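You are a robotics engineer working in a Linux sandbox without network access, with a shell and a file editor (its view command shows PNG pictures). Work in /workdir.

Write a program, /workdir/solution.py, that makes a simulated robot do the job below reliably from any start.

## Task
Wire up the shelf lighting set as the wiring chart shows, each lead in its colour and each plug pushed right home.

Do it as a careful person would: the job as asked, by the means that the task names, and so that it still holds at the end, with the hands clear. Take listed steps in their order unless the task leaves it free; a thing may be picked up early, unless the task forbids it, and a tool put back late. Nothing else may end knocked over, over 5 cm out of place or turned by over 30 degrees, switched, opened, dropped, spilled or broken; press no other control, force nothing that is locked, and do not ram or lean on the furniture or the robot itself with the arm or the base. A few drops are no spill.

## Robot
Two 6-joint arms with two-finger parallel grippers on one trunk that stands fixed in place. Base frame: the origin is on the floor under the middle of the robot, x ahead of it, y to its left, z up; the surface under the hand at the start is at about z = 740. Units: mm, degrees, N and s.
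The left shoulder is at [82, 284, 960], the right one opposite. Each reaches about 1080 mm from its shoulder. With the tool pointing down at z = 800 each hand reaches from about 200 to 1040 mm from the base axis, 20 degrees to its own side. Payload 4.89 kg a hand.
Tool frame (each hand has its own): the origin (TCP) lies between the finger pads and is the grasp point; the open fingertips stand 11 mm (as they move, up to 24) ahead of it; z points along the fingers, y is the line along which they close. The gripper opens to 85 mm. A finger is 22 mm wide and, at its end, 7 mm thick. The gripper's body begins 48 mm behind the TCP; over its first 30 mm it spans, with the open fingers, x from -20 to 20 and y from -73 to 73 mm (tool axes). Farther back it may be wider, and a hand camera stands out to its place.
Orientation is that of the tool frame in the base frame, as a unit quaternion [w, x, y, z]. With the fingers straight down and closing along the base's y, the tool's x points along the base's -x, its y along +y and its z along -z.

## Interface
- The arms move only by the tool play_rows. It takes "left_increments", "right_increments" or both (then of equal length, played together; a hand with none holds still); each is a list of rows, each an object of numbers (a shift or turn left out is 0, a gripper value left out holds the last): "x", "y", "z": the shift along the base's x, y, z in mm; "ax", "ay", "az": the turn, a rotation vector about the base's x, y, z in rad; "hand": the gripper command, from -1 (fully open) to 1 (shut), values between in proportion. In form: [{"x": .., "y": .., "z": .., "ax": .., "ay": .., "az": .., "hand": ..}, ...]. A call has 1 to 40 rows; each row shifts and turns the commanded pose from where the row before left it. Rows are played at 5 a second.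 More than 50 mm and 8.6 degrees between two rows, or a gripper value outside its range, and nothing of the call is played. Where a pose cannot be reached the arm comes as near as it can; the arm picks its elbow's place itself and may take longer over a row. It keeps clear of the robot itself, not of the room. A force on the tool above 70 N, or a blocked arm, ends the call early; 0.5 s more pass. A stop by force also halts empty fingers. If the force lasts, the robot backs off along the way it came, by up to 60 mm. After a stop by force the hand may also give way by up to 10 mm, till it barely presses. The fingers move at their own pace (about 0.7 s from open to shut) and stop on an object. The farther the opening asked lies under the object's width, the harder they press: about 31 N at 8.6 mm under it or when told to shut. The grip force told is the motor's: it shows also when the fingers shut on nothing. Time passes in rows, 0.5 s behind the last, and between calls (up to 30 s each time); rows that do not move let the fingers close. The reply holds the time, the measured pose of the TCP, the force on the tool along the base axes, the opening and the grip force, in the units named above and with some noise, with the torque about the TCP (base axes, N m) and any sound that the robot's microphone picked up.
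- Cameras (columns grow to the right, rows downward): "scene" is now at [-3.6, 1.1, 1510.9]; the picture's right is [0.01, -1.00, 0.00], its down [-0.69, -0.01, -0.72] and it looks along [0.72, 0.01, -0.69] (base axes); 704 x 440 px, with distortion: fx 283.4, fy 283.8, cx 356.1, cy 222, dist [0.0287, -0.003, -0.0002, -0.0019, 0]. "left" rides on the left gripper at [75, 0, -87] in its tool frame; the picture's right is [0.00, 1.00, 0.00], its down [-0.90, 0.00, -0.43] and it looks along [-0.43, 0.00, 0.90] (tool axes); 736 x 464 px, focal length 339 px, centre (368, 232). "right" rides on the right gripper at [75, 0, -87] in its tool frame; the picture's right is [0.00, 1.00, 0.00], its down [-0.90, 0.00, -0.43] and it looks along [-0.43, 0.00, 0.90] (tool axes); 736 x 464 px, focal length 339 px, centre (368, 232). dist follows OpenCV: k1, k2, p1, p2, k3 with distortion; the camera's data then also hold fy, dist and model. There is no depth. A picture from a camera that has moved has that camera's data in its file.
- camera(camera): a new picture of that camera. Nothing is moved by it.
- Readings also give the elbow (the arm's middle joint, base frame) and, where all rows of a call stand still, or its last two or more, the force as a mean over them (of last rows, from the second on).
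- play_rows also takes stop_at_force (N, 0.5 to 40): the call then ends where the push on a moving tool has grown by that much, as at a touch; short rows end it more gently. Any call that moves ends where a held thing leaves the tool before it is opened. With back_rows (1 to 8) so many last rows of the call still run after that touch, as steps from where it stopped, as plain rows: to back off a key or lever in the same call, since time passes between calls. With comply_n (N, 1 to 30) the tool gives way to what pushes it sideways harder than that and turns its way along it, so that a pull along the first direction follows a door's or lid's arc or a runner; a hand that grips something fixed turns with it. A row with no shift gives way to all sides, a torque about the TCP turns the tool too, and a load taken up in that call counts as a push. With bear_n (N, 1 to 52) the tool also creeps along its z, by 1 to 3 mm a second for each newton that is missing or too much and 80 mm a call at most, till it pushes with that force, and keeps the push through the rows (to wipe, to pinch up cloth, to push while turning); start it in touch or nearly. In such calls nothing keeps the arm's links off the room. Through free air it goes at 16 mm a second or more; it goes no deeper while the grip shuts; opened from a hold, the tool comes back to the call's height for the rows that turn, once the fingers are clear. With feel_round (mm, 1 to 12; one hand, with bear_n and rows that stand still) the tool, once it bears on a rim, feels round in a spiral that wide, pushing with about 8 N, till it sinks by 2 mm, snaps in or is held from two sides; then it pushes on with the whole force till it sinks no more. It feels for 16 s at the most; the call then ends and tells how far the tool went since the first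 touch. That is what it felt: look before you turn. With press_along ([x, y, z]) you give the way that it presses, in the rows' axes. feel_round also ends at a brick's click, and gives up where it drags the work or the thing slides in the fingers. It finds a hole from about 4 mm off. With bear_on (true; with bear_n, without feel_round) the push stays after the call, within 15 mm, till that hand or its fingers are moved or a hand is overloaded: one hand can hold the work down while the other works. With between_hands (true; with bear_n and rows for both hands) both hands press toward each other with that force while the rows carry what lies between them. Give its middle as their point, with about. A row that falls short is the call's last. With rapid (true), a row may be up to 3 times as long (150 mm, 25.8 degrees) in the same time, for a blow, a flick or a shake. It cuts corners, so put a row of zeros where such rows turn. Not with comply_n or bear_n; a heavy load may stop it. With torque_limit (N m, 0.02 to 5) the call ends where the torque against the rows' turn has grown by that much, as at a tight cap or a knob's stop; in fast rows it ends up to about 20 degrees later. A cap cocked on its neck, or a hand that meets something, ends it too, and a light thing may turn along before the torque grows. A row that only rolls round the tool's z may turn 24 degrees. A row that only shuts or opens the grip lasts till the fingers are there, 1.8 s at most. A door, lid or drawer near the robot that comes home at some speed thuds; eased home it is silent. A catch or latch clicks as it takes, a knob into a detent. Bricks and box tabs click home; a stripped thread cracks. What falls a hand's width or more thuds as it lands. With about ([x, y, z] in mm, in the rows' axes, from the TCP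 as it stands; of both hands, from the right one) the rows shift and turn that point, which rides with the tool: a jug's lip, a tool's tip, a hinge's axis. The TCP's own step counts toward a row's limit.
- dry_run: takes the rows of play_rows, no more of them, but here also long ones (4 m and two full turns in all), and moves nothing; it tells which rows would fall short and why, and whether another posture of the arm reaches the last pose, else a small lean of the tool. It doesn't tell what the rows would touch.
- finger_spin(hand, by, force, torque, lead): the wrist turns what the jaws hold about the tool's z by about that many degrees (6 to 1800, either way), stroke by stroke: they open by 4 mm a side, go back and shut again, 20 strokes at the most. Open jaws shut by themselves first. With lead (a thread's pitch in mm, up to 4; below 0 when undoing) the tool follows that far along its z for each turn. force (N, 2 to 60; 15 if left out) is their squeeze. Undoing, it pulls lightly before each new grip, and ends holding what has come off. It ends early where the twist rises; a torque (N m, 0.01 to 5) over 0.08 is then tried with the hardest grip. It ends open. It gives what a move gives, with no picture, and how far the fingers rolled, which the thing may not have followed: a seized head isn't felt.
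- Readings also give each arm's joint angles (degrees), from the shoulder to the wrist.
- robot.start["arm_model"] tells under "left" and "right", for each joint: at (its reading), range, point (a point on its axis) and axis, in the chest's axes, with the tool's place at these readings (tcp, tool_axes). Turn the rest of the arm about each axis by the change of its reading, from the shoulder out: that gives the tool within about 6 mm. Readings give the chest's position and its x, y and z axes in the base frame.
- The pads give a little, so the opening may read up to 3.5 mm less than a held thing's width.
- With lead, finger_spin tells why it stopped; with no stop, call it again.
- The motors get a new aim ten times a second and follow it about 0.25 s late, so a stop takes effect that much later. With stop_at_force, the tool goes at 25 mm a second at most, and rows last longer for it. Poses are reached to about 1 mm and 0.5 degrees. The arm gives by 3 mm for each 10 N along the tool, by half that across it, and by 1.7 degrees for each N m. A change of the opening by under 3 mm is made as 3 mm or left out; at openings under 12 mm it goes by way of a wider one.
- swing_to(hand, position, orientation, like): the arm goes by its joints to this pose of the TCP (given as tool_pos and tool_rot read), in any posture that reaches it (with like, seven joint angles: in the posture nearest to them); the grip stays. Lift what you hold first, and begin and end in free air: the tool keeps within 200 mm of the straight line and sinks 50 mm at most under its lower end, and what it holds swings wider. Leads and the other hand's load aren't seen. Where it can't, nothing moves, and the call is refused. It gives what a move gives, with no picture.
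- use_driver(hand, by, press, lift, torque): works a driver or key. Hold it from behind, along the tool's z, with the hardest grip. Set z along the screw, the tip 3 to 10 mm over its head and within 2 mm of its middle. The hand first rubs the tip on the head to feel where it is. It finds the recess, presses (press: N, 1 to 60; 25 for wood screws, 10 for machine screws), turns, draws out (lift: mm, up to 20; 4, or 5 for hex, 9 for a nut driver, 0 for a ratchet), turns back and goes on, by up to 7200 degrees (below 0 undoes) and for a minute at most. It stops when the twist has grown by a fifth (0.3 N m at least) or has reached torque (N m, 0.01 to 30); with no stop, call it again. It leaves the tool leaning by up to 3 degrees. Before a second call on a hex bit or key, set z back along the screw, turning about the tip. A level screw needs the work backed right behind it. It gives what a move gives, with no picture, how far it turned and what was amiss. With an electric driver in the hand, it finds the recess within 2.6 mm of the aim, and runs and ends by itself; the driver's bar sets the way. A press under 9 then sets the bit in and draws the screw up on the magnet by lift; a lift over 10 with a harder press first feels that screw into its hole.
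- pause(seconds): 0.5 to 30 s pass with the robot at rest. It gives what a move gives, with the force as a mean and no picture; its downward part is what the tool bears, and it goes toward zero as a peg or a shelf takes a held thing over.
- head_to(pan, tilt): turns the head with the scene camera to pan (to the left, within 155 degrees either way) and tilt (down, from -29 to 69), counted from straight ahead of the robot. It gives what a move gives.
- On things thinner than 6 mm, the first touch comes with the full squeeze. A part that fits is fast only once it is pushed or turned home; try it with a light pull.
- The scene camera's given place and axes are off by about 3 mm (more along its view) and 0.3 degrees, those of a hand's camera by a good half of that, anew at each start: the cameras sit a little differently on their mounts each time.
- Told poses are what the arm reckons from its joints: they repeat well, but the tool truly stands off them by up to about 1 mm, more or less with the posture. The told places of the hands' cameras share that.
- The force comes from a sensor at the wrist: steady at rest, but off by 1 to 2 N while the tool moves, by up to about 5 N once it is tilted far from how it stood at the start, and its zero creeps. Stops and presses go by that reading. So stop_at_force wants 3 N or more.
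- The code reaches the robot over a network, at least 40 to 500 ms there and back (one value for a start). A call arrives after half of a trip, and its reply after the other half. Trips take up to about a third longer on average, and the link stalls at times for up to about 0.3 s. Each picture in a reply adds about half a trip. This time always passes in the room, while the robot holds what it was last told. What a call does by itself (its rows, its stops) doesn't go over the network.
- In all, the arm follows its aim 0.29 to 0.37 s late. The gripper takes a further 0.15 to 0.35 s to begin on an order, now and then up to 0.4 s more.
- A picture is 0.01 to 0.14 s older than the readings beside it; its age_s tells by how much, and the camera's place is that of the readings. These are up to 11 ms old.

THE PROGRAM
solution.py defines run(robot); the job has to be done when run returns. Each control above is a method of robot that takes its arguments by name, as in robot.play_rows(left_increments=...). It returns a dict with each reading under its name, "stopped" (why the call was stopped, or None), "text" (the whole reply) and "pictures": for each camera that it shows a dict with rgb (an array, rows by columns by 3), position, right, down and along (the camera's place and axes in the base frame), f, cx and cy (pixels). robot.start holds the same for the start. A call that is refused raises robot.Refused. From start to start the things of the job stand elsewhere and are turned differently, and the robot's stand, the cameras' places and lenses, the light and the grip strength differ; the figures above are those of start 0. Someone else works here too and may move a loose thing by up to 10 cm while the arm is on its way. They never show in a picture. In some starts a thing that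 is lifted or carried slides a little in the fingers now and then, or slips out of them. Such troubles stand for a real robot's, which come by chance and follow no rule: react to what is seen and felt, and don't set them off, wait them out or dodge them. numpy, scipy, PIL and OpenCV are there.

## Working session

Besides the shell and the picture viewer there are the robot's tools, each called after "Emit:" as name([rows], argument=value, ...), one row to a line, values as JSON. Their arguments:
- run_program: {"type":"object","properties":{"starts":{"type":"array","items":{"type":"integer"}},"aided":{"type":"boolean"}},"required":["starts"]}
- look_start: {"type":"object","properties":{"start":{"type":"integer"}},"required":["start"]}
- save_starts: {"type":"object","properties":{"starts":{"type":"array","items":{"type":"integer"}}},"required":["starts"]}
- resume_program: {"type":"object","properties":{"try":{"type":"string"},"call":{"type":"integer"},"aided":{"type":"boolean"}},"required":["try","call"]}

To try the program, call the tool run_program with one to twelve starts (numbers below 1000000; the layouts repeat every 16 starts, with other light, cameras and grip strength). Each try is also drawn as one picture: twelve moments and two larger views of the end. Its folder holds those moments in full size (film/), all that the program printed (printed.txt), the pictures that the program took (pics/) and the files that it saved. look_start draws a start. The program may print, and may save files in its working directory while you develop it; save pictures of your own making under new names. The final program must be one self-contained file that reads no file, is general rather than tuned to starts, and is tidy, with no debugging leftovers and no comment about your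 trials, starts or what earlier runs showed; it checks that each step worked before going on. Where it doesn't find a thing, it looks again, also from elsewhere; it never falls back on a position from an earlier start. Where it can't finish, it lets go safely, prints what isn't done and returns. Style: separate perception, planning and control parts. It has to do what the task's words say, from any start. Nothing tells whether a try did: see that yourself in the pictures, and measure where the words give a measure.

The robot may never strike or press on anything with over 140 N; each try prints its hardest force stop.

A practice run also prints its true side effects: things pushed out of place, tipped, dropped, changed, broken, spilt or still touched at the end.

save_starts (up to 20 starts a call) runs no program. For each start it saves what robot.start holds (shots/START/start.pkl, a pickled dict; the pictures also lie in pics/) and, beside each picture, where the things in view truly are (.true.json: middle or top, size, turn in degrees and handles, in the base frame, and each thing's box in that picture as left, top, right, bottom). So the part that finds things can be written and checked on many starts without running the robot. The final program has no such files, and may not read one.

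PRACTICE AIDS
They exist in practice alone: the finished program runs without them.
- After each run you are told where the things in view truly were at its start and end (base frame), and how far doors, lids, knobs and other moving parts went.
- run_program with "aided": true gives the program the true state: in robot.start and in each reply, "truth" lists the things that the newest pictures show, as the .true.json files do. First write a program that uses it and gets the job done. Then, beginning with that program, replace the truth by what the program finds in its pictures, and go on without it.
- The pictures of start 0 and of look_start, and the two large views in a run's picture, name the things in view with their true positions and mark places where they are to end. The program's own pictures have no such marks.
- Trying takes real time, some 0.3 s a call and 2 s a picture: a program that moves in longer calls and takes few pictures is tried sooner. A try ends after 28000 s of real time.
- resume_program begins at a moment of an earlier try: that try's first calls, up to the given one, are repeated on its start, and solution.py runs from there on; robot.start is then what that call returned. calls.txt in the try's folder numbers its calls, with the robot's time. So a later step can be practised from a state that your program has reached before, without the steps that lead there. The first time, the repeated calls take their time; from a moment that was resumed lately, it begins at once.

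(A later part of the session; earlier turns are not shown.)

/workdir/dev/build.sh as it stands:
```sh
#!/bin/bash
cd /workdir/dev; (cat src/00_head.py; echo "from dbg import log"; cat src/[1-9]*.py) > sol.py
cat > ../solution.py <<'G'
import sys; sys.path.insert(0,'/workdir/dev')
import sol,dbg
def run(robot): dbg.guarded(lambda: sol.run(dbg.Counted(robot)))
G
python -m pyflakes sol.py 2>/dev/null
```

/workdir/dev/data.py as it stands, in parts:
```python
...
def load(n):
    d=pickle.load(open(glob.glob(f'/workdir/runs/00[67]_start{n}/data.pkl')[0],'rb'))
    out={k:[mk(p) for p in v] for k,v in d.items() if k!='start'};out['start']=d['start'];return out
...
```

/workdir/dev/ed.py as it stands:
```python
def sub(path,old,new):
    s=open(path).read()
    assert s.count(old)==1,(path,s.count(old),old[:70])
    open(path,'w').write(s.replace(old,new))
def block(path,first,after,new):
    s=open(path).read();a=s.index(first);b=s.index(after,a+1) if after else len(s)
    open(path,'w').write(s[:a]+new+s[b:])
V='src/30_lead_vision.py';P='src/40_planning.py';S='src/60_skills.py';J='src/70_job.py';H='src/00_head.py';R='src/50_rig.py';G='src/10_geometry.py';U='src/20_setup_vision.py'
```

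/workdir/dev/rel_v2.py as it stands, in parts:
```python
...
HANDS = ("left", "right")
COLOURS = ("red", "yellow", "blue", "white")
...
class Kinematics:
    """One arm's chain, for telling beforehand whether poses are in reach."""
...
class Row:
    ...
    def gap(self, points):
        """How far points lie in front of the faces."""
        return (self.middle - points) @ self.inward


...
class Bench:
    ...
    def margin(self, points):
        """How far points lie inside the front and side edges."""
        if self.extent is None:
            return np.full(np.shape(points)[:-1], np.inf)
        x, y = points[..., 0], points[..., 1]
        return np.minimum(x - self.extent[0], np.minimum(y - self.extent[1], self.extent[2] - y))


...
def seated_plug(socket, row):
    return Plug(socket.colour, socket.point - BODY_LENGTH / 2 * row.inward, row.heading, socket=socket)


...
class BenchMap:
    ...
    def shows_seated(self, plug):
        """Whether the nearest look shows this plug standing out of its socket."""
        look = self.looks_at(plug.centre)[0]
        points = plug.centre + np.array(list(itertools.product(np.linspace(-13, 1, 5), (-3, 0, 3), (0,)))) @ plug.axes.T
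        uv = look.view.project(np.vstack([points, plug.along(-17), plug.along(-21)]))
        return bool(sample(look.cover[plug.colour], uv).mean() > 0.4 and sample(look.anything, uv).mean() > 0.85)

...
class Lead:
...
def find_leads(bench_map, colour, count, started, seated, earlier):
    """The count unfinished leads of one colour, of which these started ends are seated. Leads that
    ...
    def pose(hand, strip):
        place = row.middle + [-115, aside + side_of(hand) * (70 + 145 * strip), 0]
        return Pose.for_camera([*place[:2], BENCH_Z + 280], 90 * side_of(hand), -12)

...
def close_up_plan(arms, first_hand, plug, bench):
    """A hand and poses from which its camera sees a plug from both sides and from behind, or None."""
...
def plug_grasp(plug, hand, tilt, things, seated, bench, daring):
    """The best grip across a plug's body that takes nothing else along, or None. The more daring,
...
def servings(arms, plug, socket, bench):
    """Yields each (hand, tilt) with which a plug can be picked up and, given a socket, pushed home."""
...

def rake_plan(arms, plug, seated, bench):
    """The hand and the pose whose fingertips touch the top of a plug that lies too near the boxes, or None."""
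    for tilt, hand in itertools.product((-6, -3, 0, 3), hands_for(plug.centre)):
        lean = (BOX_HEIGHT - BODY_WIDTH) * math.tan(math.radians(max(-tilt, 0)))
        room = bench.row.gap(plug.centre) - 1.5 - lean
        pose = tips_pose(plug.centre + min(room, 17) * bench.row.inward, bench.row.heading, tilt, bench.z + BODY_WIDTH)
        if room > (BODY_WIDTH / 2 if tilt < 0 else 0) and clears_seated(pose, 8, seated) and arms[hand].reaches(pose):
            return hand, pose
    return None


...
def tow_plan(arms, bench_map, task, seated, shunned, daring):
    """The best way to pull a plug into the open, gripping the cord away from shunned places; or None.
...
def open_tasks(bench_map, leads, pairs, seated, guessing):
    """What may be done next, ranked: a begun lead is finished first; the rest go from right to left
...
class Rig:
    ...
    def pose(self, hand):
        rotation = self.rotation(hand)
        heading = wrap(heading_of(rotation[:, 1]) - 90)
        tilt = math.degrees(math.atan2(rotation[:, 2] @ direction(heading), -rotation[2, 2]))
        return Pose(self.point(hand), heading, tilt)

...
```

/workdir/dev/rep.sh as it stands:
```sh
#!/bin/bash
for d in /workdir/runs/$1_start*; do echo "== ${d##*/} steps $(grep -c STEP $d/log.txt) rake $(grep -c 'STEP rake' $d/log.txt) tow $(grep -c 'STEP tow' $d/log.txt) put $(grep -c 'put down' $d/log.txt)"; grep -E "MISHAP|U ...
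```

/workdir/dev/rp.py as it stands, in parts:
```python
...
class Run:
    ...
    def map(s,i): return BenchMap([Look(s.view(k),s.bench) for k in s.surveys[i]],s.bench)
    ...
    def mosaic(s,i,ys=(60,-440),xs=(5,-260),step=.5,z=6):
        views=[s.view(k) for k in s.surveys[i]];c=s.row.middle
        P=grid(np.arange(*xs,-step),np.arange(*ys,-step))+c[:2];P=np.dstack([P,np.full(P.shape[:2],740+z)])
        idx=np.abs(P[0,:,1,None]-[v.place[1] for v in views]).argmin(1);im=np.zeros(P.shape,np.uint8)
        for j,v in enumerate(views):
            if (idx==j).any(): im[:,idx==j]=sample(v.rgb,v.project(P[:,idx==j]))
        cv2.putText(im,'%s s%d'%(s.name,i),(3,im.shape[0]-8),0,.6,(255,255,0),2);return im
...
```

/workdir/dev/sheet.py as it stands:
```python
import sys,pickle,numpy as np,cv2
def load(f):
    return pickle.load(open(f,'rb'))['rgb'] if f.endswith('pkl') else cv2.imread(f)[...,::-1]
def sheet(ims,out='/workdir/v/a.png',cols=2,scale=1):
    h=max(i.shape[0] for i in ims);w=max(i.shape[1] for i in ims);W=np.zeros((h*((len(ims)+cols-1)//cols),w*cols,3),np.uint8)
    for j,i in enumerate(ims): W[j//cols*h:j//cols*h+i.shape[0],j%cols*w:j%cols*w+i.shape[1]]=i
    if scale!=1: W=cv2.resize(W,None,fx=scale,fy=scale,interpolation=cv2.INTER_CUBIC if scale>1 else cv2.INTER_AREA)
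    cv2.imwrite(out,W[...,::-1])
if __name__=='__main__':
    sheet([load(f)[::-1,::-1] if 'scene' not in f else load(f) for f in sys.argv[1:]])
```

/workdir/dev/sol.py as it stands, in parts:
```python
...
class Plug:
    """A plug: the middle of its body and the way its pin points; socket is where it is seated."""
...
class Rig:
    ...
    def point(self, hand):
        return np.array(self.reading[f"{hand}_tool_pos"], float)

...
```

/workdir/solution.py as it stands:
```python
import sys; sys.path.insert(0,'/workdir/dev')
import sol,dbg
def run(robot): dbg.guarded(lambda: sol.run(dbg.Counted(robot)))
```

Emit:
run_program(starts=[200,213,212,203,202,211,210,206], aided=true)

```text
start 200: the program ran to its end; ended at 1340 s after 800 calls; force stops 0; side effects: none; picture: runs/031_start200/film.png
truly, at the start (base frame, mm): red lead middle [773.0, 192.0, 743.0]; red plug middle [767.0, 451.0, 746.0], turned -1.0 degrees; red plug middle [782.0, -68.0, 746.0], turned -179.0 degrees; yellow lead middle [747.0, 85.0, 743.0]; yellow plug middle [754.0, 348.0, 746.0], turned -3.0 degrees; yellow plug middle [751.0, -178.0, 746.0], turned 180.0 degrees; blue lead middle [760.0, 109.0, 744.0]; blue plug middle [810.0, 360.0, 746.0], turned -12.0 degrees; blue plug middle [681.0, -134.0, 746.0], turned 168.0 degrees; white lead middle [653.0, 14.0, 743.0]; white plug middle [640.0, 275.0, 746.0], turned 3.0 degrees; white plug middle [667.0, -247.0, 746.0], turned -177.0 degrees; white lead middle [723.0, -51.0, 743.0]; white plug middle [712.0, 205.0, 746.0], turned -11.0 degrees; white plug middle [722.0, -310.0, 746.0], turned -176.0 degrees; white lead middle [766.0, -92.0, 743.0]
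truly, at the end (base frame, mm): red lead middle [759.0, 295.0, 749.0]; red plug middle [881.0, 425.0, 764.0], turned -90.0 degrees; red plug middle [881.0, 155.0, 764.0], turned -90.0 degrees; yellow lead middle [756.0, 239.0, 748.0]; yellow plug middle [883.0, 335.0, 764.0], turned -90.0 degrees; yellow plug middle [883.0, 120.0, 764.0], turned -90.0 degrees; blue lead middle [749.0, 171.0, 749.0]; blue plug middle [883.0, 245.0, 764.0], turned -90.0 degrees; blue plug middle [884.0, 85.0, 764.0], turned -90.0 degrees; white lead middle [771.0, -111.0, 750.0]; white plug middle [881.0, 50.0, 764.0], turned -90.0 degrees; white plug middle [881.0, -278.0, 764.0], turned -90.0 degrees; white lead middle [774.0, -19.0, 750.0]; white plug middle [881.0, 15.0, 764.0], turned -90.0 degrees; white plug middle [881.0, -130.0, 764.0], turned -90.0 degrees; white lead middle [798.0, -151.0, 748.0]
done 7, not done 0

start 213: the program ran to its end; ended at 2090 s after 1131 calls; force stops 0; side effects: none; picture: runs/031_start213/film.png
truly, at the start (base frame, mm): red lead middle [685.0, -21.0, 743.0]; red plug middle [705.0, 237.0, 746.0], turned -1.0 degrees; red plug middle [678.0, -280.0, 748.0], turned -172.0 degrees; yellow lead middle [757.0, 97.0, 743.0]; yellow plug middle [787.0, 358.0, 746.0], turned -8.0 degrees; yellow plug middle [733.0, -165.0, 749.0], turned 174.0 degrees; blue lead middle [823.0, 30.0, 745.0]; blue plug middle [858.0, 288.0, 746.0], turned 179.0 degrees; blue plug middle [807.0, -224.0, 746.0], turned 19.0 degrees; white lead middle [682.0, -3.0, 743.0]; white plug middle [643.0, 251.0, 746.0], turned -2.0 degrees; white plug middle [740.0, -257.0, 746.0], turned -169.0 degrees; white lead middle [709.0, -192.0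, 744.0]; white plug middle [716.0, 58.0, 747.0], turned 22.0 degrees; white plug middle [680.0, -448.0, 746.0], turned 176.0 degrees; white lead middle [817.0, -36.0, 743.0]
truly, at the end (base frame, mm): red lead middle [759.0, 195.0, 749.0]; red plug middle [881.0, 325.0, 764.0], turned -90.0 degrees; red plug middle [881.0, 55.0, 764.0], turned -90.0 degrees; yellow lead middle [835.0, 162.0, 750.0]; yellow plug middle [883.0, 20.0, 764.0], turned -90.0 degrees; yellow plug middle [883.0, 235.0, 764.0], turned -90.0 degrees; blue lead middle [834.0, -24.0, 756.0]; blue plug middle [883.0, 145.0, 764.0], turned 90.0 degrees; blue plug middle [883.0, -15.0, 764.0], turned 90.0 degrees; white lead middle [775.0, -202.0, 749.0]; white plug middle [881.0, -50.0, 764.0], turned -90.0 degrees; white plug middle [881.0, -378.0, 764.0], turned -90.0 degrees; white lead middle [750.0, -175.0, 749.0]; white plug middle [881.0, -85.0, 764.0], turned -90.0 degrees; white plug middle [881.0, -230.0, 764.0], turned -90.0 degrees; white lead middle [773.0, -277.0, 751.0]
done 7, not done 0

start 212: the program ran to its end; ended at 1815 s after 1106 calls; force stops 0; side effects: none; picture: runs/031_start212/film.png
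truly, at the start (base frame, mm): red lead middle [686.0, 151.0, 743.0]; red plug middle [696.0, 412.0, 746.0], turned -3.0 degrees; red plug middle [677.0, -111.0, 746.0], turned 177.0 degrees; yellow lead middle [797.0, 127.0, 743.0]; yellow plug middle [845.0, 384.0, 746.0], turned 1.0 degrees; yellow plug middle [738.0, -128.0, 746.0], turned 175.0 degrees; blue lead middle [833.0, 142.0, 743.0]; blue plug middle [794.0, 402.0, 746.0], turned 9.0 degrees; blue plug middle [878.0, -117.0, 746.0], turned -176.0 degrees; white lead middle [642.0, -73.0, 743.0]; white plug middle [654.0, 188.0, 746.0], turned -3.0 degrees; white plug middle [630.0, -334.0, 746.0], turned 177.0 degrees; white lead middle [740.0, 16.0, 745.0]; white plug middle [703.0, 273.0, 746.0], turned 12.0 degrees; white plug middle [813.0, -230.0, 748.0], turned -148.0 degrees; white lead middle [822.0, -91.0, 743.0]
truly, at the end (base frame, mm): red lead middle [759.0, 294.0, 750.0]; red plug middle [881.0, 425.0, 764.0], turned -90.0 degrees; red plug middle [881.0, 155.0, 764.0], turned -90.0 degrees; yellow lead middle [772.0, 270.0, 749.0]; yellow plug middle [883.0, 335.0, 764.0], turned -90.0 degrees; yellow plug middle [883.0, 120.0, 764.0], turned -90.0 degrees; blue lead middle [764.0, 214.0, 750.0]; blue plug middle [884.0, 245.0, 764.0], turned -90.0 degrees; blue plug middle [883.0, 85.0, 764.0], turned -90.0 degrees; white lead middle [771.0, -188.0, 750.0]; white plug middle [881.0, -20.0, 764.0], turned -90.0 degrees; white plug middle [881.0, -352.0, 764.0], turned -90.0 degrees; white lead middle [751.0, -28.0, 749.0]; white plug middle [881.0, 15.0, 764.0], turned -90.0 degrees; white plug middle [881.0, -130.0, 764.0], turned -90.0 degrees; white lead middle [798.0, -88.0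, 748.0]
done 7, not done 0

start 203: the program ran to its end; ended at 1391 s after 865 calls; force stops 0; side effects: none; picture: runs/031_start203/film.png
truly, at the start (base frame, mm): red lead middle [665.0, 126.0, 743.0]; red plug middle [667.0, 387.0, 746.0], turned 0.0 degrees; red plug middle [664.0, -135.0, 746.0], turned 180.0 degrees; yellow lead middle [847.0, 61.0, 743.0]; yellow plug middle [845.0, 325.0, 746.0], turned 1.0 degrees; yellow plug middle [849.0, -202.0, 746.0], turned 180.0 degrees; blue lead middle [752.0, 143.0, 743.0]; blue plug middle [729.0, 405.0, 746.0], turned 9.0 degrees; blue plug middle [791.0, -115.0, 746.0], turned -174.0 degrees; white lead middle [706.0, 36.0, 743.0]; white plug middle [653.0, 291.0, 747.0], turned 12.0 degrees; white plug middle [746.0, -220.0, 746.0], turned -174.0 degrees; white lead middle [706.0, -93.0, 744.0]; white plug middle [699.0, 166.0, 746.0], turned 7.0 degrees; white plug middle [712.0, -352.0, 746.0], turned -173.0 degrees; white lead middle [768.0, -88.0, 743.0]
truly, at the end (base frame, mm): red lead middle [759.0, 284.0, 750.0]; red plug middle [881.0, 425.0, 763.0], turned -90.0 degrees; red plug middle [881.0, 155.0, 764.0], turned -90.0 degrees; yellow lead middle [758.0, 247.0, 749.0]; yellow plug middle [883.0, 335.0, 764.0], turned -90.0 degrees; yellow plug middle [883.0, 120.0, 764.0], turned -90.0 degrees; blue lead middle [760.0, 194.0, 750.0]; blue plug middle [883.0, 245.0, 764.0], turned -90.0 degrees; blue plug middle [883.0, 85.0, 764.0], turned -90.0 degrees; white lead middle [782.0, -26.0, 752.0]; white plug middle [881.0, 15.0, 764.0], turned -90.0 degrees; white plug middle [881.0, -130.0, 764.0], turned -90.0 degrees; white lead middle [778.0, -166.0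, 753.0]; white plug middle [881.0, -20.0, 764.0], turned -90.0 degrees; white plug middle [881.0, -352.0, 764.0], turned -90.0 degrees; white lead middle [772.0, -132.0, 748.0]
done 6, not done 1

start 202: the program ran to its end; ended at 1675 s after 855 calls; force stops 0; side effects: none; picture: runs/031_start202/film.png
truly, at the start (base frame, mm): red lead middle [638.0, 56.0, 743.0]; red plug middle [653.0, 317.0, 746.0], turned -4.0 degrees; red plug middle [624.0, -205.0, 746.0], turned 177.0 degrees; yellow lead middle [696.0, -31.0, 743.0]; yellow plug middle [744.0, 221.0, 746.0], turned -8.0 degrees; yellow plug middle [691.0, -290.0, 746.0], turned 172.0 degrees; blue lead middle [826.0, -76.0, 743.0]; blue plug middle [838.0, 185.0, 746.0], turned -4.0 degrees; blue plug middle [804.0, -336.0, 746.0], turned 179.0 degrees; white lead middle [647.0, -88.0, 743.0]; white plug middle [676.0, 172.0, 746.0], turned -9.0 degrees; white plug middle [630.0, -347.0, 746.0], turned 174.0 degrees; white lead middle [727.0, -26.0, 743.0]; white plug middle [701.0, 234.0, 746.0], turned 6.0 degrees; white plug middle [755.0, -286.0, 749.0], turned -173.0 degrees; white lead middle [753.0, -199.0, 743.0]
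truly, at the end (base frame, mm): red lead middle [758.0, 194.0, 750.0]; red plug middle [881.0, 325.0, 764.0], turned -90.0 degrees; red plug middle [881.0, 55.0, 764.0], turned -90.0 degrees; yellow lead middle [782.0, 115.0, 748.0]; yellow plug middle [883.0, 235.0, 764.0], turned -90.0 degrees; yellow plug middle [883.0, 20.0, 764.0], turned -90.0 degrees; blue lead middle [763.0, 107.0, 749.0]; blue plug middle [883.0, 145.0, 764.0], turned -90.0 degrees; blue plug middle [883.0, -15.0, 764.0], turned -90.0 degrees; white lead middle [748.0, -162.0, 750.0]; white plug middle [881.0, -85.0, 764.0], turned -90.0 degrees; white plug middle [881.0, -230.0, 764.0], turned -90.0 degrees; white lead middle [791.0, -185.0, 752.0]; white plug middle [881.0, -50.0, 764.0], turned -90.0 degrees; white plug middle [881.0, -378.0, 764.0], turned -90.0 degrees; white lead middle [776.0, -275.0, 748.0]
done 7, not done 0

start 211: the program ran to its end; ended at 1549 s after 861 calls; force stops 0; side effects: none; picture: runs/031_start211/film.png
truly, at the start (base frame, mm): red lead middle [678.0, 207.0, 743.0]; red plug middle [693.0, 466.0, 746.0], turned -3.0 degrees; red plug middle [670.0, -53.0, 746.0], turned 178.0 degrees; yellow lead middle [682.0, 120.0, 744.0]; yellow plug middle [685.0, 382.0, 749.0], turned -4.0 degrees; yellow plug middle [678.0, -143.0, 748.0], turned 179.0 degrees; blue lead middle [821.0, 208.0, 743.0]; blue plug middle [762.0, 464.0, 746.0], turned 12.0 degrees; blue plug middle [880.0, -46.0, 746.0], turned 179.0 degrees; white lead middle [650.0, 43.0, 743.0]; white plug middle [643.0, 304.0, 746.0], turned 2.0 degrees; white plug middle [656.0, -218.0, 746.0], turned -178.0 degrees; white lead middle [693.0, -28.0,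 743.0]; white plug middle [711.0, 232.0, 746.0], turned -6.0 degrees; white plug middle [685.0, -289.0, 746.0], turned -178.0 degrees; white lead middle [795.0, 96.0, 743.0]
truly, at the end (base frame, mm): red lead middle [759.0, 297.0, 750.0]; red plug middle [881.0, 425.0, 764.0], turned -90.0 degrees; red plug middle [881.0, 155.0, 764.0], turned -90.0 degrees; yellow lead middle [754.0, 239.0, 750.0]; yellow plug middle [883.0, 335.0, 764.0], turned -90.0 degrees; yellow plug middle [884.0, 120.0, 764.0], turned -90.0 degrees; blue lead middle [803.0, 109.0, 756.0]; blue plug middle [883.0, 245.0, 764.0], turned -90.0 degrees; blue plug middle [884.0, 85.0, 764.0], turned 90.0 degrees; white lead middle [766.0, 0.0, 750.0]; white plug middle [881.0, 15.0, 764.0], turned -90.0 degrees; white plug middle [881.0, -130.0, 764.0], turned -90.0 degrees; white lead middle [771.0, -184.0, 749.0]; white plug middle [881.0, -20.0, 764.0], turned -90.0 degrees; white plug middle [881.0, -352.0, 764.0], turned -90.0 degrees; white lead middle [802.0, -78.0, 757.0]
done 7, not done 0

start 210: the program ran to its end; ended at 1578 s after 873 calls; force stops 0; side effects: none; picture: runs/031_start210/film.png
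truly, at the start (base frame, mm): red lead middle [681.0, -34.0, 744.0]; red plug middle [717.0, 217.0, 746.0], turned -3.0 degrees; red plug middle [664.0, -290.0, 746.0], turned 168.0 degrees; yellow lead middle [856.0, -38.0, 743.0]; yellow plug middle [843.0, 223.0, 746.0], turned 2.0 degrees; yellow plug middle [869.0, -299.0, 746.0], turned -176.0 degrees; blue lead middle [856.0, 82.0, 743.0]; blue plug middle [862.0, 344.0, 746.0], turned 0.0 degrees; blue plug middle [849.0, -179.0, 748.0], turned -174.0 degrees; white lead middle [652.0, -140.0, 743.0]; white plug middle [657.0, 121.0, 746.0], turned -1.0 degrees; white plug middle [647.0, -401.0, 746.0], turned 179.0 degrees; white lead middle [683.0, -117.0, 743.0]; white plug middle [696.0, 138.0, 747.0], turned -19.0 degrees; white plug middle [694.0, -371.0, 746.0], turned 166.0 degrees; white lead middle [791.0, -218.0, 743.0]
truly, at the end (base frame, mm): red lead middle [760.0, 176.0, 749.0]; red plug middle [881.0, 325.0, 764.0], turned -90.0 degrees; red plug middle [881.0, 55.0, 764.0], turned -90.0 degrees; yellow lead middle [757.0, 138.0, 749.0]; yellow plug middle [884.0, 235.0, 764.0], turned -90.0 degrees; yellow plug middle [883.0, 20.0, 764.0], turned -90.0 degrees; blue lead middle [788.0, 125.0, 754.0]; blue plug middle [883.0, 145.0, 764.0], turned -90.0 degrees; blue plug middle [883.0, -15.0, 764.0], turned -90.0 degrees; white lead middle [784.0, -184.0, 756.0]; white plug middle [881.0, -50.0, 764.0], turned -90.0 degrees; white plug middle [881.0, -378.0, 764.0], turned -90.0 degrees; white lead middle [760.0, -138.0, 751.0]; white plug middle [881.0, -85.0, 764.0], turned -90.0 degrees; white plug middle [881.0, -230.0, 764.0], turned -90.0 degrees; white lead middle [751.0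, -219.0, 749.0]
done 7, not done 0

start 206: the program ran to its end; ended at 1560 s after 751 calls; force stops 0; side effects: none; picture: runs/031_start206/film.png
truly, at the start (base frame, mm): red lead middle [664.0, 207.0, 743.0]; red plug middle [665.0, 468.0, 746.0], turned 0.0 degrees; red plug middle [663.0, -54.0, 746.0], turned 180.0 degrees; yellow lead middle [792.0, 128.0, 743.0]; yellow plug middle [843.0, 385.0, 746.0], turned -8.0 degrees; yellow plug middle [740.0, -130.0, 746.0], turned 168.0 degrees; blue lead middle [813.0, 74.0, 743.0]; blue plug middle [794.0, 331.0, 746.0], turned -4.0 degrees; blue plug middle [877.0, -178.0, 746.0], turned -177.0 degrees; white lead middle [640.0, -46.0, 743.0]; white plug middle [648.0, 215.0, 746.0], turned -2.0 degrees; white plug middle [631.0, -307.0, 746.0], turned 178.0 degrees; white lead middle [752.0, 53.0, 743.0]; white plug middle [761.0, 314.0, 746.0], turned -1.0 degrees; white plug middle [744.0, -208.0, 746.0], turned 178.0 degrees; white lead middle [760.0, -13.0, 744.0]
truly, at the end (base frame, mm): red lead middle [759.0, 294.0, 748.0]; red plug middle [881.0, 425.0, 764.0], turned -90.0 degrees; red plug middle [881.0, 155.0, 763.0], turned -90.0 degrees; yellow lead middle [801.0, 183.0, 750.0]; yellow plug middle [883.0, 335.0, 764.0], turned -90.0 degrees; yellow plug middle [883.0, 120.0, 764.0], turned -90.0 degrees; blue lead middle [785.0, 234.0, 750.0]; blue plug middle [883.0, 245.0, 764.0], turned -90.0 degrees; blue plug middle [883.0, 85.0, 764.0], turned -90.0 degrees; white lead middle [772.0, 4.0, 754.0]; white plug middle [881.0, 15.0, 764.0], turned -90.0 degrees; white plug middle [881.0, -130.0, 764.0], turned -90.0 degrees; white lead middle [775.0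, -99.0, 749.0]; white plug middle [881.0, 50.0, 764.0], turned -90.0 degrees; white plug middle [881.0, -278.0, 764.0], turned -90.0 degrees; white lead middle [771.0, -187.0, 752.0]
done 7, not done 0
```

```bash
cd /workdir/dev; cp rel_v2.py ../solution.py; ./rep.sh 031 | grep -v "^PAIRS\|^TRUE" | cut -c1-130
```

```text
== 031_start200 steps 16 rake 1 tow 0 put 1
[306] MISHAP the plug has slid in the fingers 
== 031_start202 steps 19 rake 0 tow 2 put 1
[75] MISHAP there is no room for the fingers 
[447] MISHAP the cord is caught 
[509] MISHAP there is no room for the fingers 
== 031_start203 steps 19 rake 2 tow 1 put 1
[132] MISHAP the plug has slid in the fingers 
[517] MISHAP there is no room for the fingers 
[536] MISHAP there is no room for the fingers 
[626] MISHAP the fingers met something beside the plug 
== 031_start206 steps 15 rake 0 tow 0 put 0
[230] MISHAP there is no room for the fingers 
== 031_start210 steps 19 rake 1 tow 1 put 0
[437] MISHAP the fingers met something beside the plug 
[461] MISHAP the fingers met something beside the plug 
[562] HEARD pop 
[562] MISHAP the cord was caught or slipped 
[574] UNSEATED? channel 1 0.0 
== 031_start211 steps 20 rake 2 tow 2 put 0
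[153] MISHAP there is no room for the fingers 
[437] MISHAP there is no room for the fingers 
== 031_start212 steps 29 rake 2 tow 3 put 2
[119] MISHAP there is no room for the fingers 
[199] MISHAP there is no room for the fingers 
[218] MISHAP there is no room for the fingers 
[318] MISHAP there is no room for the fingers 
[438] MISHAP there is no room for the fingers 
[523] MISHAP the plug has slid in the fingers 
[595] MISHAP the plug has slid in the fingers 
[614] MISHAP the plug isn't where it was seen 
[639] MISHAP the cord was caught or slipped 
[658] MISHAP the plug isn't where it was seen 
[677] MISHAP there is no room for the fingers 
[702] MISHAP the cord was caught or slipped 
== 031_start213 steps 29 rake 2 tow 4 put 4
[129] MISHAP the plug has slid in the fingers 
[206] MISHAP there is no room for the fingers 
[329] MISHAP there is no room for the fingers 
[374] MISHAP there is no room for the fingers 
[438] MISHAP the plug has slid in the fingers 
[630] MISHAP the plug has slid in the fingers 
[727] MISHAP there is no room for the fingers 
[857] MISHAP there is no room for the fingers 
```

```bash
cd /workdir/dev; cmp rel_v2.py ../solution.py && echo "released v2 in place"; tail -42 ../runs/031_start203/log.txt | cut -c1-170
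```

```text
released v2 in place
[712] survey [('w', 2, 76)] #067
[724] survey [('w', 2, 76)] #068
[730] press grip 13.2 [ 0.  -1.4  0.6] 
[731]  press moved 0.5 force 23.8 [-23.8  -0.8   6. ] snap 
[732]  press moved 0.5 force 26.4 [-26.4  -1.    5. ] snap 
[741] press grip 13.2 [-0.9 -0.3  0.3] 
[742]  press moved 0.4 force 23.9 [-23.9  -1.5   3.8] snap 
[743]  press moved 0.5 force 27.0 [-27.   -1.7   3.8] snap 
[751] press grip 13.2 [-0.3  0.7  0.8] 
[752]  press moved 0.4 force 23.8 [-23.8  -1.3   5. ] snap 
[753]  press moved 0.6 force 26.6 [-26.6  -1.7   5.4] snap 
[763] press grip 13.2 [-0.1 -0.5  0. ] 
[764]  press moved 0.4 force 26.3 [-26.3  -5.6   3.7] snap 
[774] press grip 12.8 [-0.3  2.1  0.2] 
[775]  press moved 0.4 force 27.1 [-27.1  -3.    6.5] snap 
[784] press grip 13.2 [-0.3 -1.5 -0.7] 
[785]  press moved 0.5 force 25.9 [-25.9   3.2   4.3] snap 
[793] press grip 13.2 [-0.1 -0.6 -0.4] 
[794]  press moved 0.7 force 26.6 [-26.6   2.9   3.5] snap 
[804] press grip 12.8 [-0.3 -0.6  0.4] 
[805]  press moved 0.3 force 27.1 [-27.1   1.9   3.9] snap 
[814] press grip 12.8 [-0.5  0.2  0.2] 
[815]  press moved 0.4 force 27.1 [-27.1   3.5   6.3] snap 
[825] press grip 13.2 [0.  2.7 0.6] 
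[826]  press moved 0.4 force 27.2 [-27.2   4.8   6.4] snap 
[836] press grip 12.8 [-0.5 -1.1  0.1] 
[837]  press moved 0.4 force 27.1 [-27.1   0.    5.1] snap 
[847] press grip 13.2 [ 0.3 -2.   0.2] 
[848]  press moved 0.9 force 22.2 [-22.2  -1.3   4. ] snap 
[849]  press moved 1.0 force 26.1 [-26.1  -1.9   4.1] snap 
[864] survey [('w', 2, 76)] #069
Trying anew with the white plug for channel 4: the plug has slid in the fingers.
Trying anew with the blue plug for DIM: there is no room for the fingers.
Trying anew with the blue plug for DIM: there is no room for the fingers.
Trying anew with the blue plug for DIM: the fingers met something beside the plug.
Not done: white lead from channel 1 to LIGHT C.
Done: white lead from channel 2 to LIGHT A.
Done: white lead from channel 3 to LIGHT D.
Done: white lead from channel 4 to LIGHT B.
Done: red lead from POWER to DRIVER.
Done: yellow lead from SENSE to SENSOR.
Done: blue lead from DIM to DIMMER.
```

View /workdir/runs/031_start203/film.png

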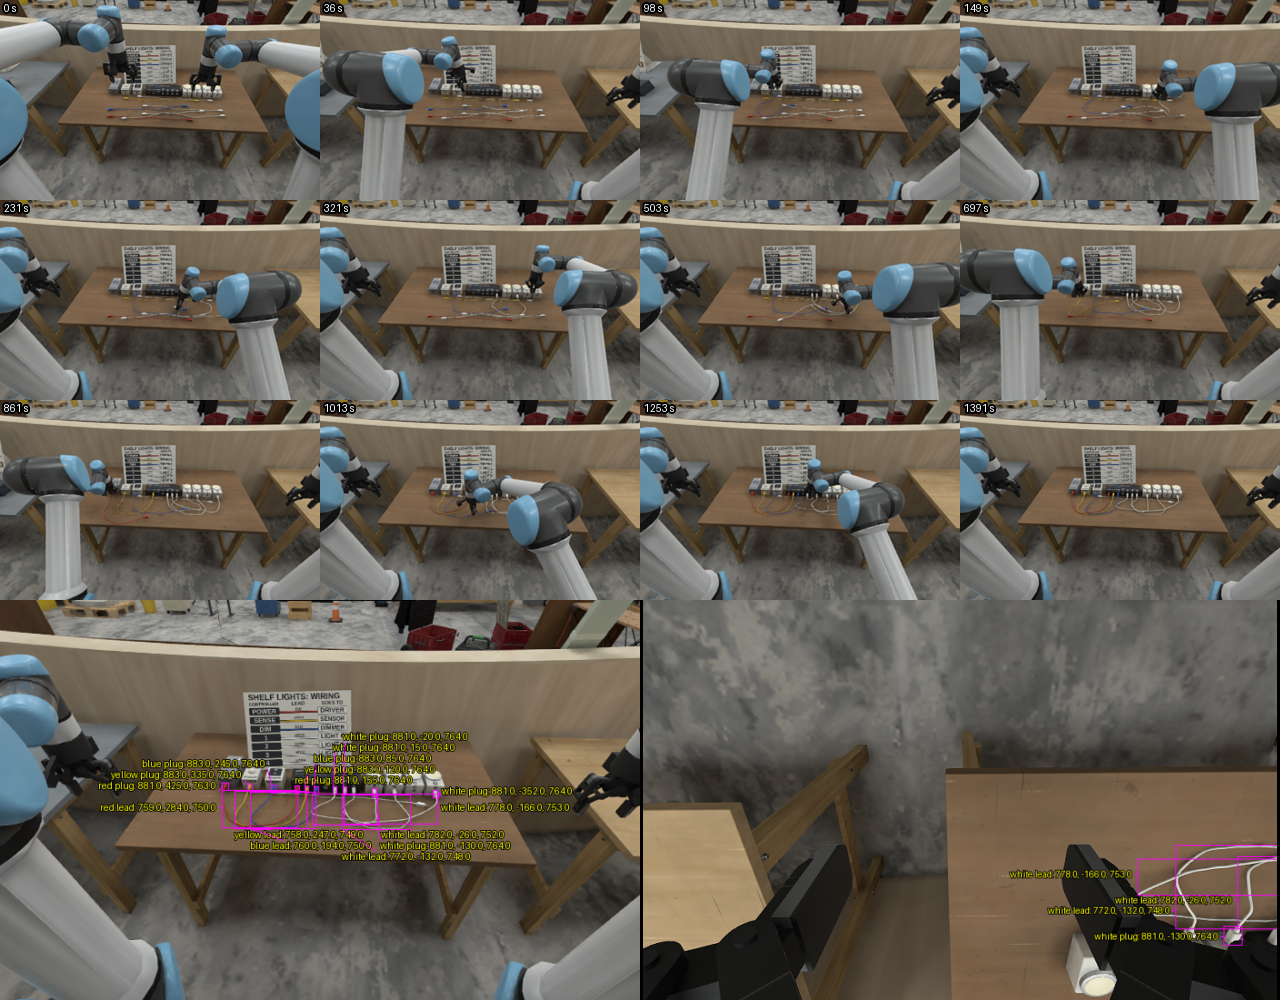

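```bash
cd /workdir/dev; grep -n "STEP\|MISHAP" ../runs/031_start203/log.txt | cut -c1-140; python - <<'E'
from rp import *
r=Run('031_203');print(len(r.surveys))
sheet([r.mosaic(i,step=.75,ys=(260,-420),xs=(5,-265)) for i in (0,8,9,10,11,len(r.surveys)-1)],cols=2)
E
```

```text
2:[27] STEP plug blue[729.1 403.1 746.5] h98 p0 r0 DIMMER 
17:[67] STEP plug white[ 758.1 -345.9  746.5] h-92 p0 r0 LIGHT B 
32:[109] STEP plug white[771.1  42.1 746.5] h82 p0 r0 channel 4 
42:[132] MISHAP the plug has slid in the fingers 
44:[144] STEP plug white[779.1 -36.9 746.5] h70 p0 r0 channel 4 
58:[186] STEP rake white[ 855.1 -296.9  746.5] h-98 p0 r0 
61:[205] STEP plug white[ 712.1 -352.9  746.5] h-82 p0 r0 LIGHT D 
76:[243] STEP plug white[700.1 -73.9 746.5] h70 p0 r0 channel 3 
90:[286] STEP plug white[ 735.1 -262.9  746.5] h-85 p0 r0 LIGHT A 
105:[325] STEP plug white[664.1  93.1 746.5] h115 p0 r0 channel 2 
118:[365] STEP rake yellow[845.1 322.1 746.5] h90 p0 r0 
121:[385] STEP plug yellow[838.1 322.1 746.5] h90 p0 r0 SENSOR 
136:[429] STEP plug yellow[829.1  85.1 746.5] h-90 p0 r0 SENSE 
150:[472] STEP plug red[667.1 386.1 746.5] h90 p0 r0 DRIVER 
164:[510] STEP plug blue[ 763.1 -115.9  746.5] h-70 p0 r0 DIM 
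166:[517] MISHAP there is no room for the fingers 
168:[529] STEP plug blue[ 761.1 -109.9  746.5] h-70 p0 r0 DIM 
170:[536] MISHAP there is no room for the fingers 
172:[548] STEP plug red[673.1 147.1 746.5] h-68 p0 r0 POWER 
185:[590] STEP tow blue[ 763.1 -115.9  746.5] h-70 p0 r0 
190:[614] STEP plug blue[735.1   3.1 746.5] h-60 p0 r0 DIM 
195:[626] MISHAP the fingers met something beside the plug 
197:[638] STEP plug blue[738.1  -4.9 746.5] h-58 p0 r0 DIM 
25
```

View /workdir/v/a.png

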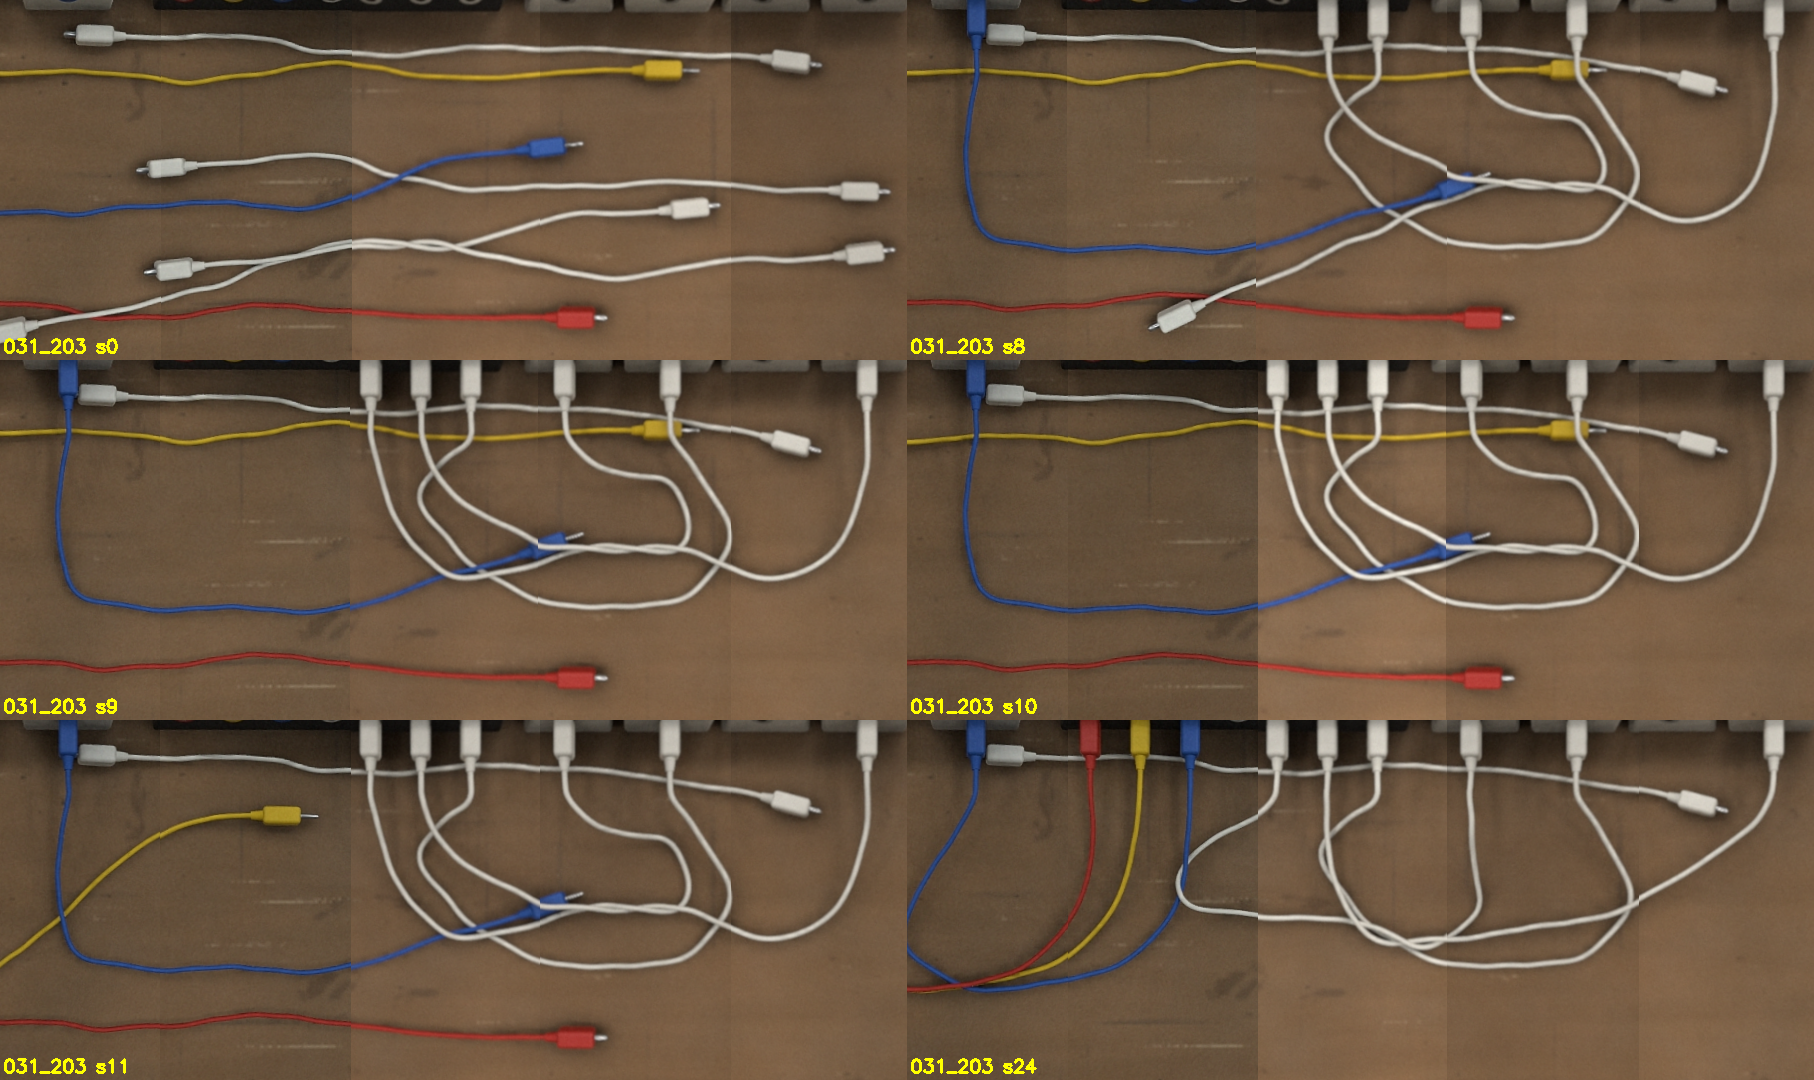

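```bash
cd /workdir/dev; cp -r src src_v7_top_first; rm -r src; cp -r src_v5 src; ./build.sh; cp rel_v2.py ../solution.py; ls ../shots | tr '\n' ' '; cat > t44.py <<'E'
from rp import *
st=pickle.load(open(sorted(glob.glob('/workdir/shots/*/start.pkl'))[0],'rb'));arms={h:Kinematics(st,h) for h in HANDS}
def state(name,i):
    r=Run(name);m=r.map(i)
    seated=[p for p in (seated_plug(s,r.row) for s in r.row.sockets) if m.shows_seated(p)]
    taken={p.socket for p in seated};leads=[]
    for col in COLOURS:
        pairs=[p for p in r.pairs if p[0].colour==col and not set(p)<=taken]
        started=[p for p in seated if any(p.socket in q for q in pairs)]
        if pairs: leads+=find_leads(m,col,len(pairs),started,seated,[])
    return r,m,seated,leads
if __name__=='__main__':
  for name,i in [a.split(':') for a in sys.argv[1:]]:
    r,m,seated,leads=state(name,int(i))
    for t in sorted(open_tasks(m,leads,r.pairs,seated,False),key=lambda t:t.rank)[:2]:
        print(name,i,t.plug.colour,t.socket.name,'gap %.0f h %.0f'%(r.row.gap(t.plug.centre),t.plug.heading),'serv',list(servings(arms,t.plug,t.socket,r.bench)),list(servings(arms,t.plug,None,r.bench)),'rake',rake_plan(arms,t.plug,seated,r.bench) is not None,'tow',[tow_plan(arms,m,t,seated,[],d) is not None for d in (0,3)])
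E
python t44.py 031_203:9 031_203:24 026_203:9
```

```text
0 1 10 11 12 13 14 15 2 3 4 5 6 7 8 9 031_203 9 blue DIM gap 133 h -72 serv [('left', 13), ('right', 19), ('left', 19), ('right', 25), ('left', 25), ('right', 30), ('left', 30)] [('right', 13), ('left', 13), ('right', 19), ('left', 19), ('right', 25), ('left', 25), ('right', 30), ('left', 30)] rake True tow [True, True]
031_203 9 white LIGHT C gap 56 h -105 serv [] [] rake True tow [True, True]
031_203 24 white LIGHT C gap 56 h -105 serv [] [] rake True tow [True, True]
031_203 24 white channel 1 gap 21 h 88 serv [] [] rake False tow [False, False]
026_203 9 white LIGHT C gap 56 h -105 serv [] [] rake True tow [False, False]
026_203 9 white channel 1 gap 54 h 90 serv [('left', 13), ('left', 19), ('left', 25)] [('left', 13), ('left', 19), ('left', 25)] rake True tow [False, True]
```

```bash
cd /workdir/dev; cat > t45.py <<'E'
from t44 import *
for name in ('026_203','027_213'):
    r=Run(name);b=r.bench;c=r.row.middle
    for dy in (-300,0,300):
        sock=min(r.row.sockets,key=lambda s:abs(s.point[1]-c[1]-dy))
        print(name,dy,'heading: least gap with any serving / direct serving')
        out=[]
        for h in range(-180,180,15):
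            f=lambda s:next((g for g in range(10,130,3) if any(servings(arms,Plug('white',np.array([c[0]-g,c[1]+dy,746.5]),h),s,b))),None)
            out.append('%d:%s/%s'%(h,f(None),f(sock)))
        print(' '.join(out))
E
python t45.py; grep -n "def rake" -A18 src/60_skills.py src/70_job.py | cut -c1-170 | head -50
```

```text
026_203 -300 heading: least gap with any serving / direct serving
-180:None/None -165:None/None -150:58/58 -135:64/64 -120:64/64 -105:61/61 -90:52/52 -75:43/43 -60:37/37 -45:28/28 -30:19/19 -15:16/16 0:10/10 15:16/16 30:19/19 45:28/28 60:37/37 75:43/43 90:52/52 105:61/61 120:64/64 135:64/64 150:58/58 165:None/None
026_203 0 heading: least gap with any serving / direct serving
-180:None/None -165:None/None -150:61/61 -135:64/64 -120:64/64 -105:58/58 -90:52/52 -75:40/40 -60:37/37 -45:28/28 -30:19/19 -15:16/16 0:10/10 15:16/16 30:19/19 45:28/28 60:37/37 75:43/43 90:52/52 105:58/58 120:64/64 135:79/79 150:94/94 165:None/None
026_203 300 heading: least gap with any serving / direct serving
-180:None/None -165:None/None -150:58/58 -135:61/61 -120:64/64 -105:58/58 -90:52/52 -75:40/40 -60:34/34 -45:28/28 -30:19/19 -15:13/13 0:10/10 15:13/13 30:19/19 45:28/28 60:34/34 75:40/40 90:52/52 105:58/58 120:64/64 135:61/61 150:58/58 165:None/None
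027_213 -300 heading: least gap with any serving / direct serving
-180:None/None -165:None/None -150:58/58 -135:64/64 -120:64/64 -105:61/61 -90:52/52 -75:43/43 -60:37/37 -45:28/28 -30:19/19 -15:16/16 0:10/10 15:16/16 30:19/19 45:28/28 60:37/37 75:43/43 90:52/52 105:61/61 120:64/64 135:64/64 150:58/58 165:None/None
027_213 0 heading: least gap with any serving / direct serving
-180:None/None -165:None/None -150:79/79 -135:76/76 -120:67/67 -105:58/58 -90:52/52 -75:40/40 -60:37/37 -45:28/28 -30:19/19 -15:16/16 0:10/10 15:16/16 30:19/19 45:28/28 60:37/37 75:40/40 90:52/52 105:58/58 120:64/64 135:64/64 150:58/58 165:None/None
027_213 300 heading: least gap with any serving / direct serving
-180:None/None -165:None/None -150:58/58 -135:64/64 -120:64/64 -105:58/58 -90:52/52 -75:40/40 -60:37/37 -45:28/28 -30:19/19 -15:16/16 0:10/10 15:16/16 30:19/19 45:28/28 60:37/37 75:40/40 90:52/52 105:58/58 120:64/64 135:64/64 150:58/58 165:None/None
src/60_skills.py:231:    def rake(self, hand, plug, pose):
src/60_skills.py-232-        """Draws a plug away from the boxes under the fingertips."""
src/60_skills.py-233-        rig = self.rig
src/60_skills.py-234-        rig.bring(hand, pose.shifted(60 * UP), 8.0)
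src/60_skills.py-235-        if not rig.move(hand, pose.shifted(10 * UP), stride=10, stop_at_force=6)["stopped"]:
src/60_skills.py-236-            rig.settle(hand, pose.shifted(10 * UP))
src/60_skills.py-237-            rig.move(hand, pose.shifted(-7 * UP), stride=1.5, stop_at_force=4)
src/60_skills.py-238-        log("rake", pose.tilt, rig.point(hand) - pose.point)
src/60_skills.py-239-        on_top = rig.point(hand)[2] < pose.point[2] + 6
src/60_skills.py-240-        stroke = 14.0 if pose.tilt >= 0 else 60 - self.row.gap(plug.centre)
src/60_skills.py-241-        rows = [{"z": -2.6}, {}] + shift_rows(-stroke * self.row.inward, 2.0) if on_top else []
src/60_skills.py-242-        rig.play({hand: rows + shift_rows(32 * UP, 8.0)})
src/60_skills.py-243-        if not on_top:
src/60_skills.py-244-            raise Mishap("the fingers met something over the plug")
src/60_skills.py-245-
src/60_skills.py-246-    def tow(self, colour, tow):
src/60_skills.py-247-        """Pulls a plug into the open by its cord."""
src/60_skills.py-248-        rig, hand = self.rig, tow.hand
src/60_skills.py-249-        look = self.hover(hand, tow.pose, TOW_OPENING)
--
src/70_job.py:150:    def rake(self, task):
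src/70_job.py-151-        if np.isinf(task.plug.doubt) or self.bench.row.gap(task.plug.centre) > 52:
src/70_job.py-152-            return False
src/70_job.py-153-        plan = rake_plan(self.rig.arms, task.plug, self.seated, self.bench)
src/70_job.py-154-        if plan is not None:
src/70_job.py-155-            log("STEP rake", task.plug)
src/70_job.py-156-            self.skills.rake(plan[0], task.plug, plan[1])
src/70_job.py-157-        return plan is not None
src/70_job.py-158-
src/70_job.py-159-    def tow(self, task):
src/70_job.py-160-        plan = tow_plan(self.rig.arms, self.map, task, self.seated, self.shunned[-4:], self.daring)
src/70_job.py-161-        if plan is not None:
src/70_job.py-162-            log("STEP tow", task.plug)
src/70_job.py-163-            self.shunned.append(plan.place)
src/70_job.py-164-            self.skills.tow(task.lead.colour, plan)
src/70_job.py-165-        return plan is not None
src/70_job.py-166-
src/70_job.py-167-    def take_step(self, idle):
src/70_job.py-168-        """Does the most promising thing, preferring what hasn't been tried where a plug now lies, and
```

```bash
cd /workdir/dev; python - <<'E'
from ed import *
sub(J,'''        if np.isinf(task.plug.doubt) or self.bench.row.gap(task.plug.centre) > 52:
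            return False
        plan = rake_plan(self.rig.arms, task.plug, self.seated, self.bench)
''','''        if np.isinf(task.plug.doubt) or not hemmed_in(self.rig.arms, task.plug, self.bench):
            return False
        plan = rake_plan(self.rig.arms, task.plug, self.seated, self.bench)
''')
sub(P,'''def rake_plan(arms''','''def hemmed_in(arms, plug, bench):
    """Whether a plug lies so near the boxes that the fingers have little or no room beside it."""
    gap = bench.row.gap(plug.centre)
    return gap < 52 or gap < 85 and not any(servings(arms, plug, None, bench))


def rake_plan(arms''')
sub(S,'''14.0 if pose.tilt >= 0 else 60 - self.row.gap(plug.centre)''','''14.0 if pose.tilt >= 0 else max(60 - self.row.gap(plug.centre), 14.0)''')
E
./build.sh; cp rel_v2.py ../solution.py; python t44.py 031_203:20 031_203:21 031_203:22 031_203:23 | grep "LIGHT C"; cat > t46.py <<'E'
"""leads for which no step is possible"""
from t44 import *
import t44,functools
t44.Run=functools.lru_cache(2)(Run)
for name in sys.argv[1:]:
    n=len(t44.Run(name).surveys)
    for i in range(0,n-2,2):
        r,m,seated,leads=state(name,i);b=r.bench
        if not leads: continue
        tasks=open_tasks(m,leads,r.pairs,seated,True)
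        for l in leads:
            own=[t for t in tasks if t.lead is l]
            def way(t):
                p=t.plug
                if np.isfinite(p.doubt):
                    s=next((w for k in (t.socket,None) for w in servings(arms,p,k,b)),None)
                    if s and b.margin(p.centre)>=3 and close_up_plan(arms,s[0],p,b) and any(plug_grasp(p,s[0],tilt,np.zeros((0,3)),seated,b,0) for tilt in (s[1],)): return True
                    if hemmed_in(arms,p,b) and rake_plan(arms,p,seated,b): return True
                return tow_plan(arms,m,t,seated,[],3) is not None
            if not any(way(t) for t in own):
                print(name,i,l.colour,[(int(r.row.gap(t.plug.centre)),int(t.plug.centre[1]-r.row.middle[1]),int(t.plug.heading),round(t.plug.doubt,1)) for t in own],flush=True)
E
A=$(ls -d ../runs/0{26,27}_start* | sed 's/.*runs\///;s/start//'); B=$(ls -d ../runs/0{30,31}_start* | sed 's/.*runs\///;s/start//'); (python t46.py $A > /tmp/dead1.txt 2>&1 &  python t46.py $B > /tmp/dead2.txt 2>&1; wait; cat /tmp/dead1.txt /tmp/dead2.txt; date)
```

```text
031_203 20 white LIGHT C gap 56 h -105 serv [] [] rake True tow [False, False]
031_203 21 white LIGHT C gap 57 h -105 serv [] [] rake True tow [False, False]
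031_203 22 white LIGHT C gap 56 h -105 serv [] [] rake True tow [False, False]
031_203 23 white LIGHT C gap 57 h -105 serv [] [] rake True tow [False, False]
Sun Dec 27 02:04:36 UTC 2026
```

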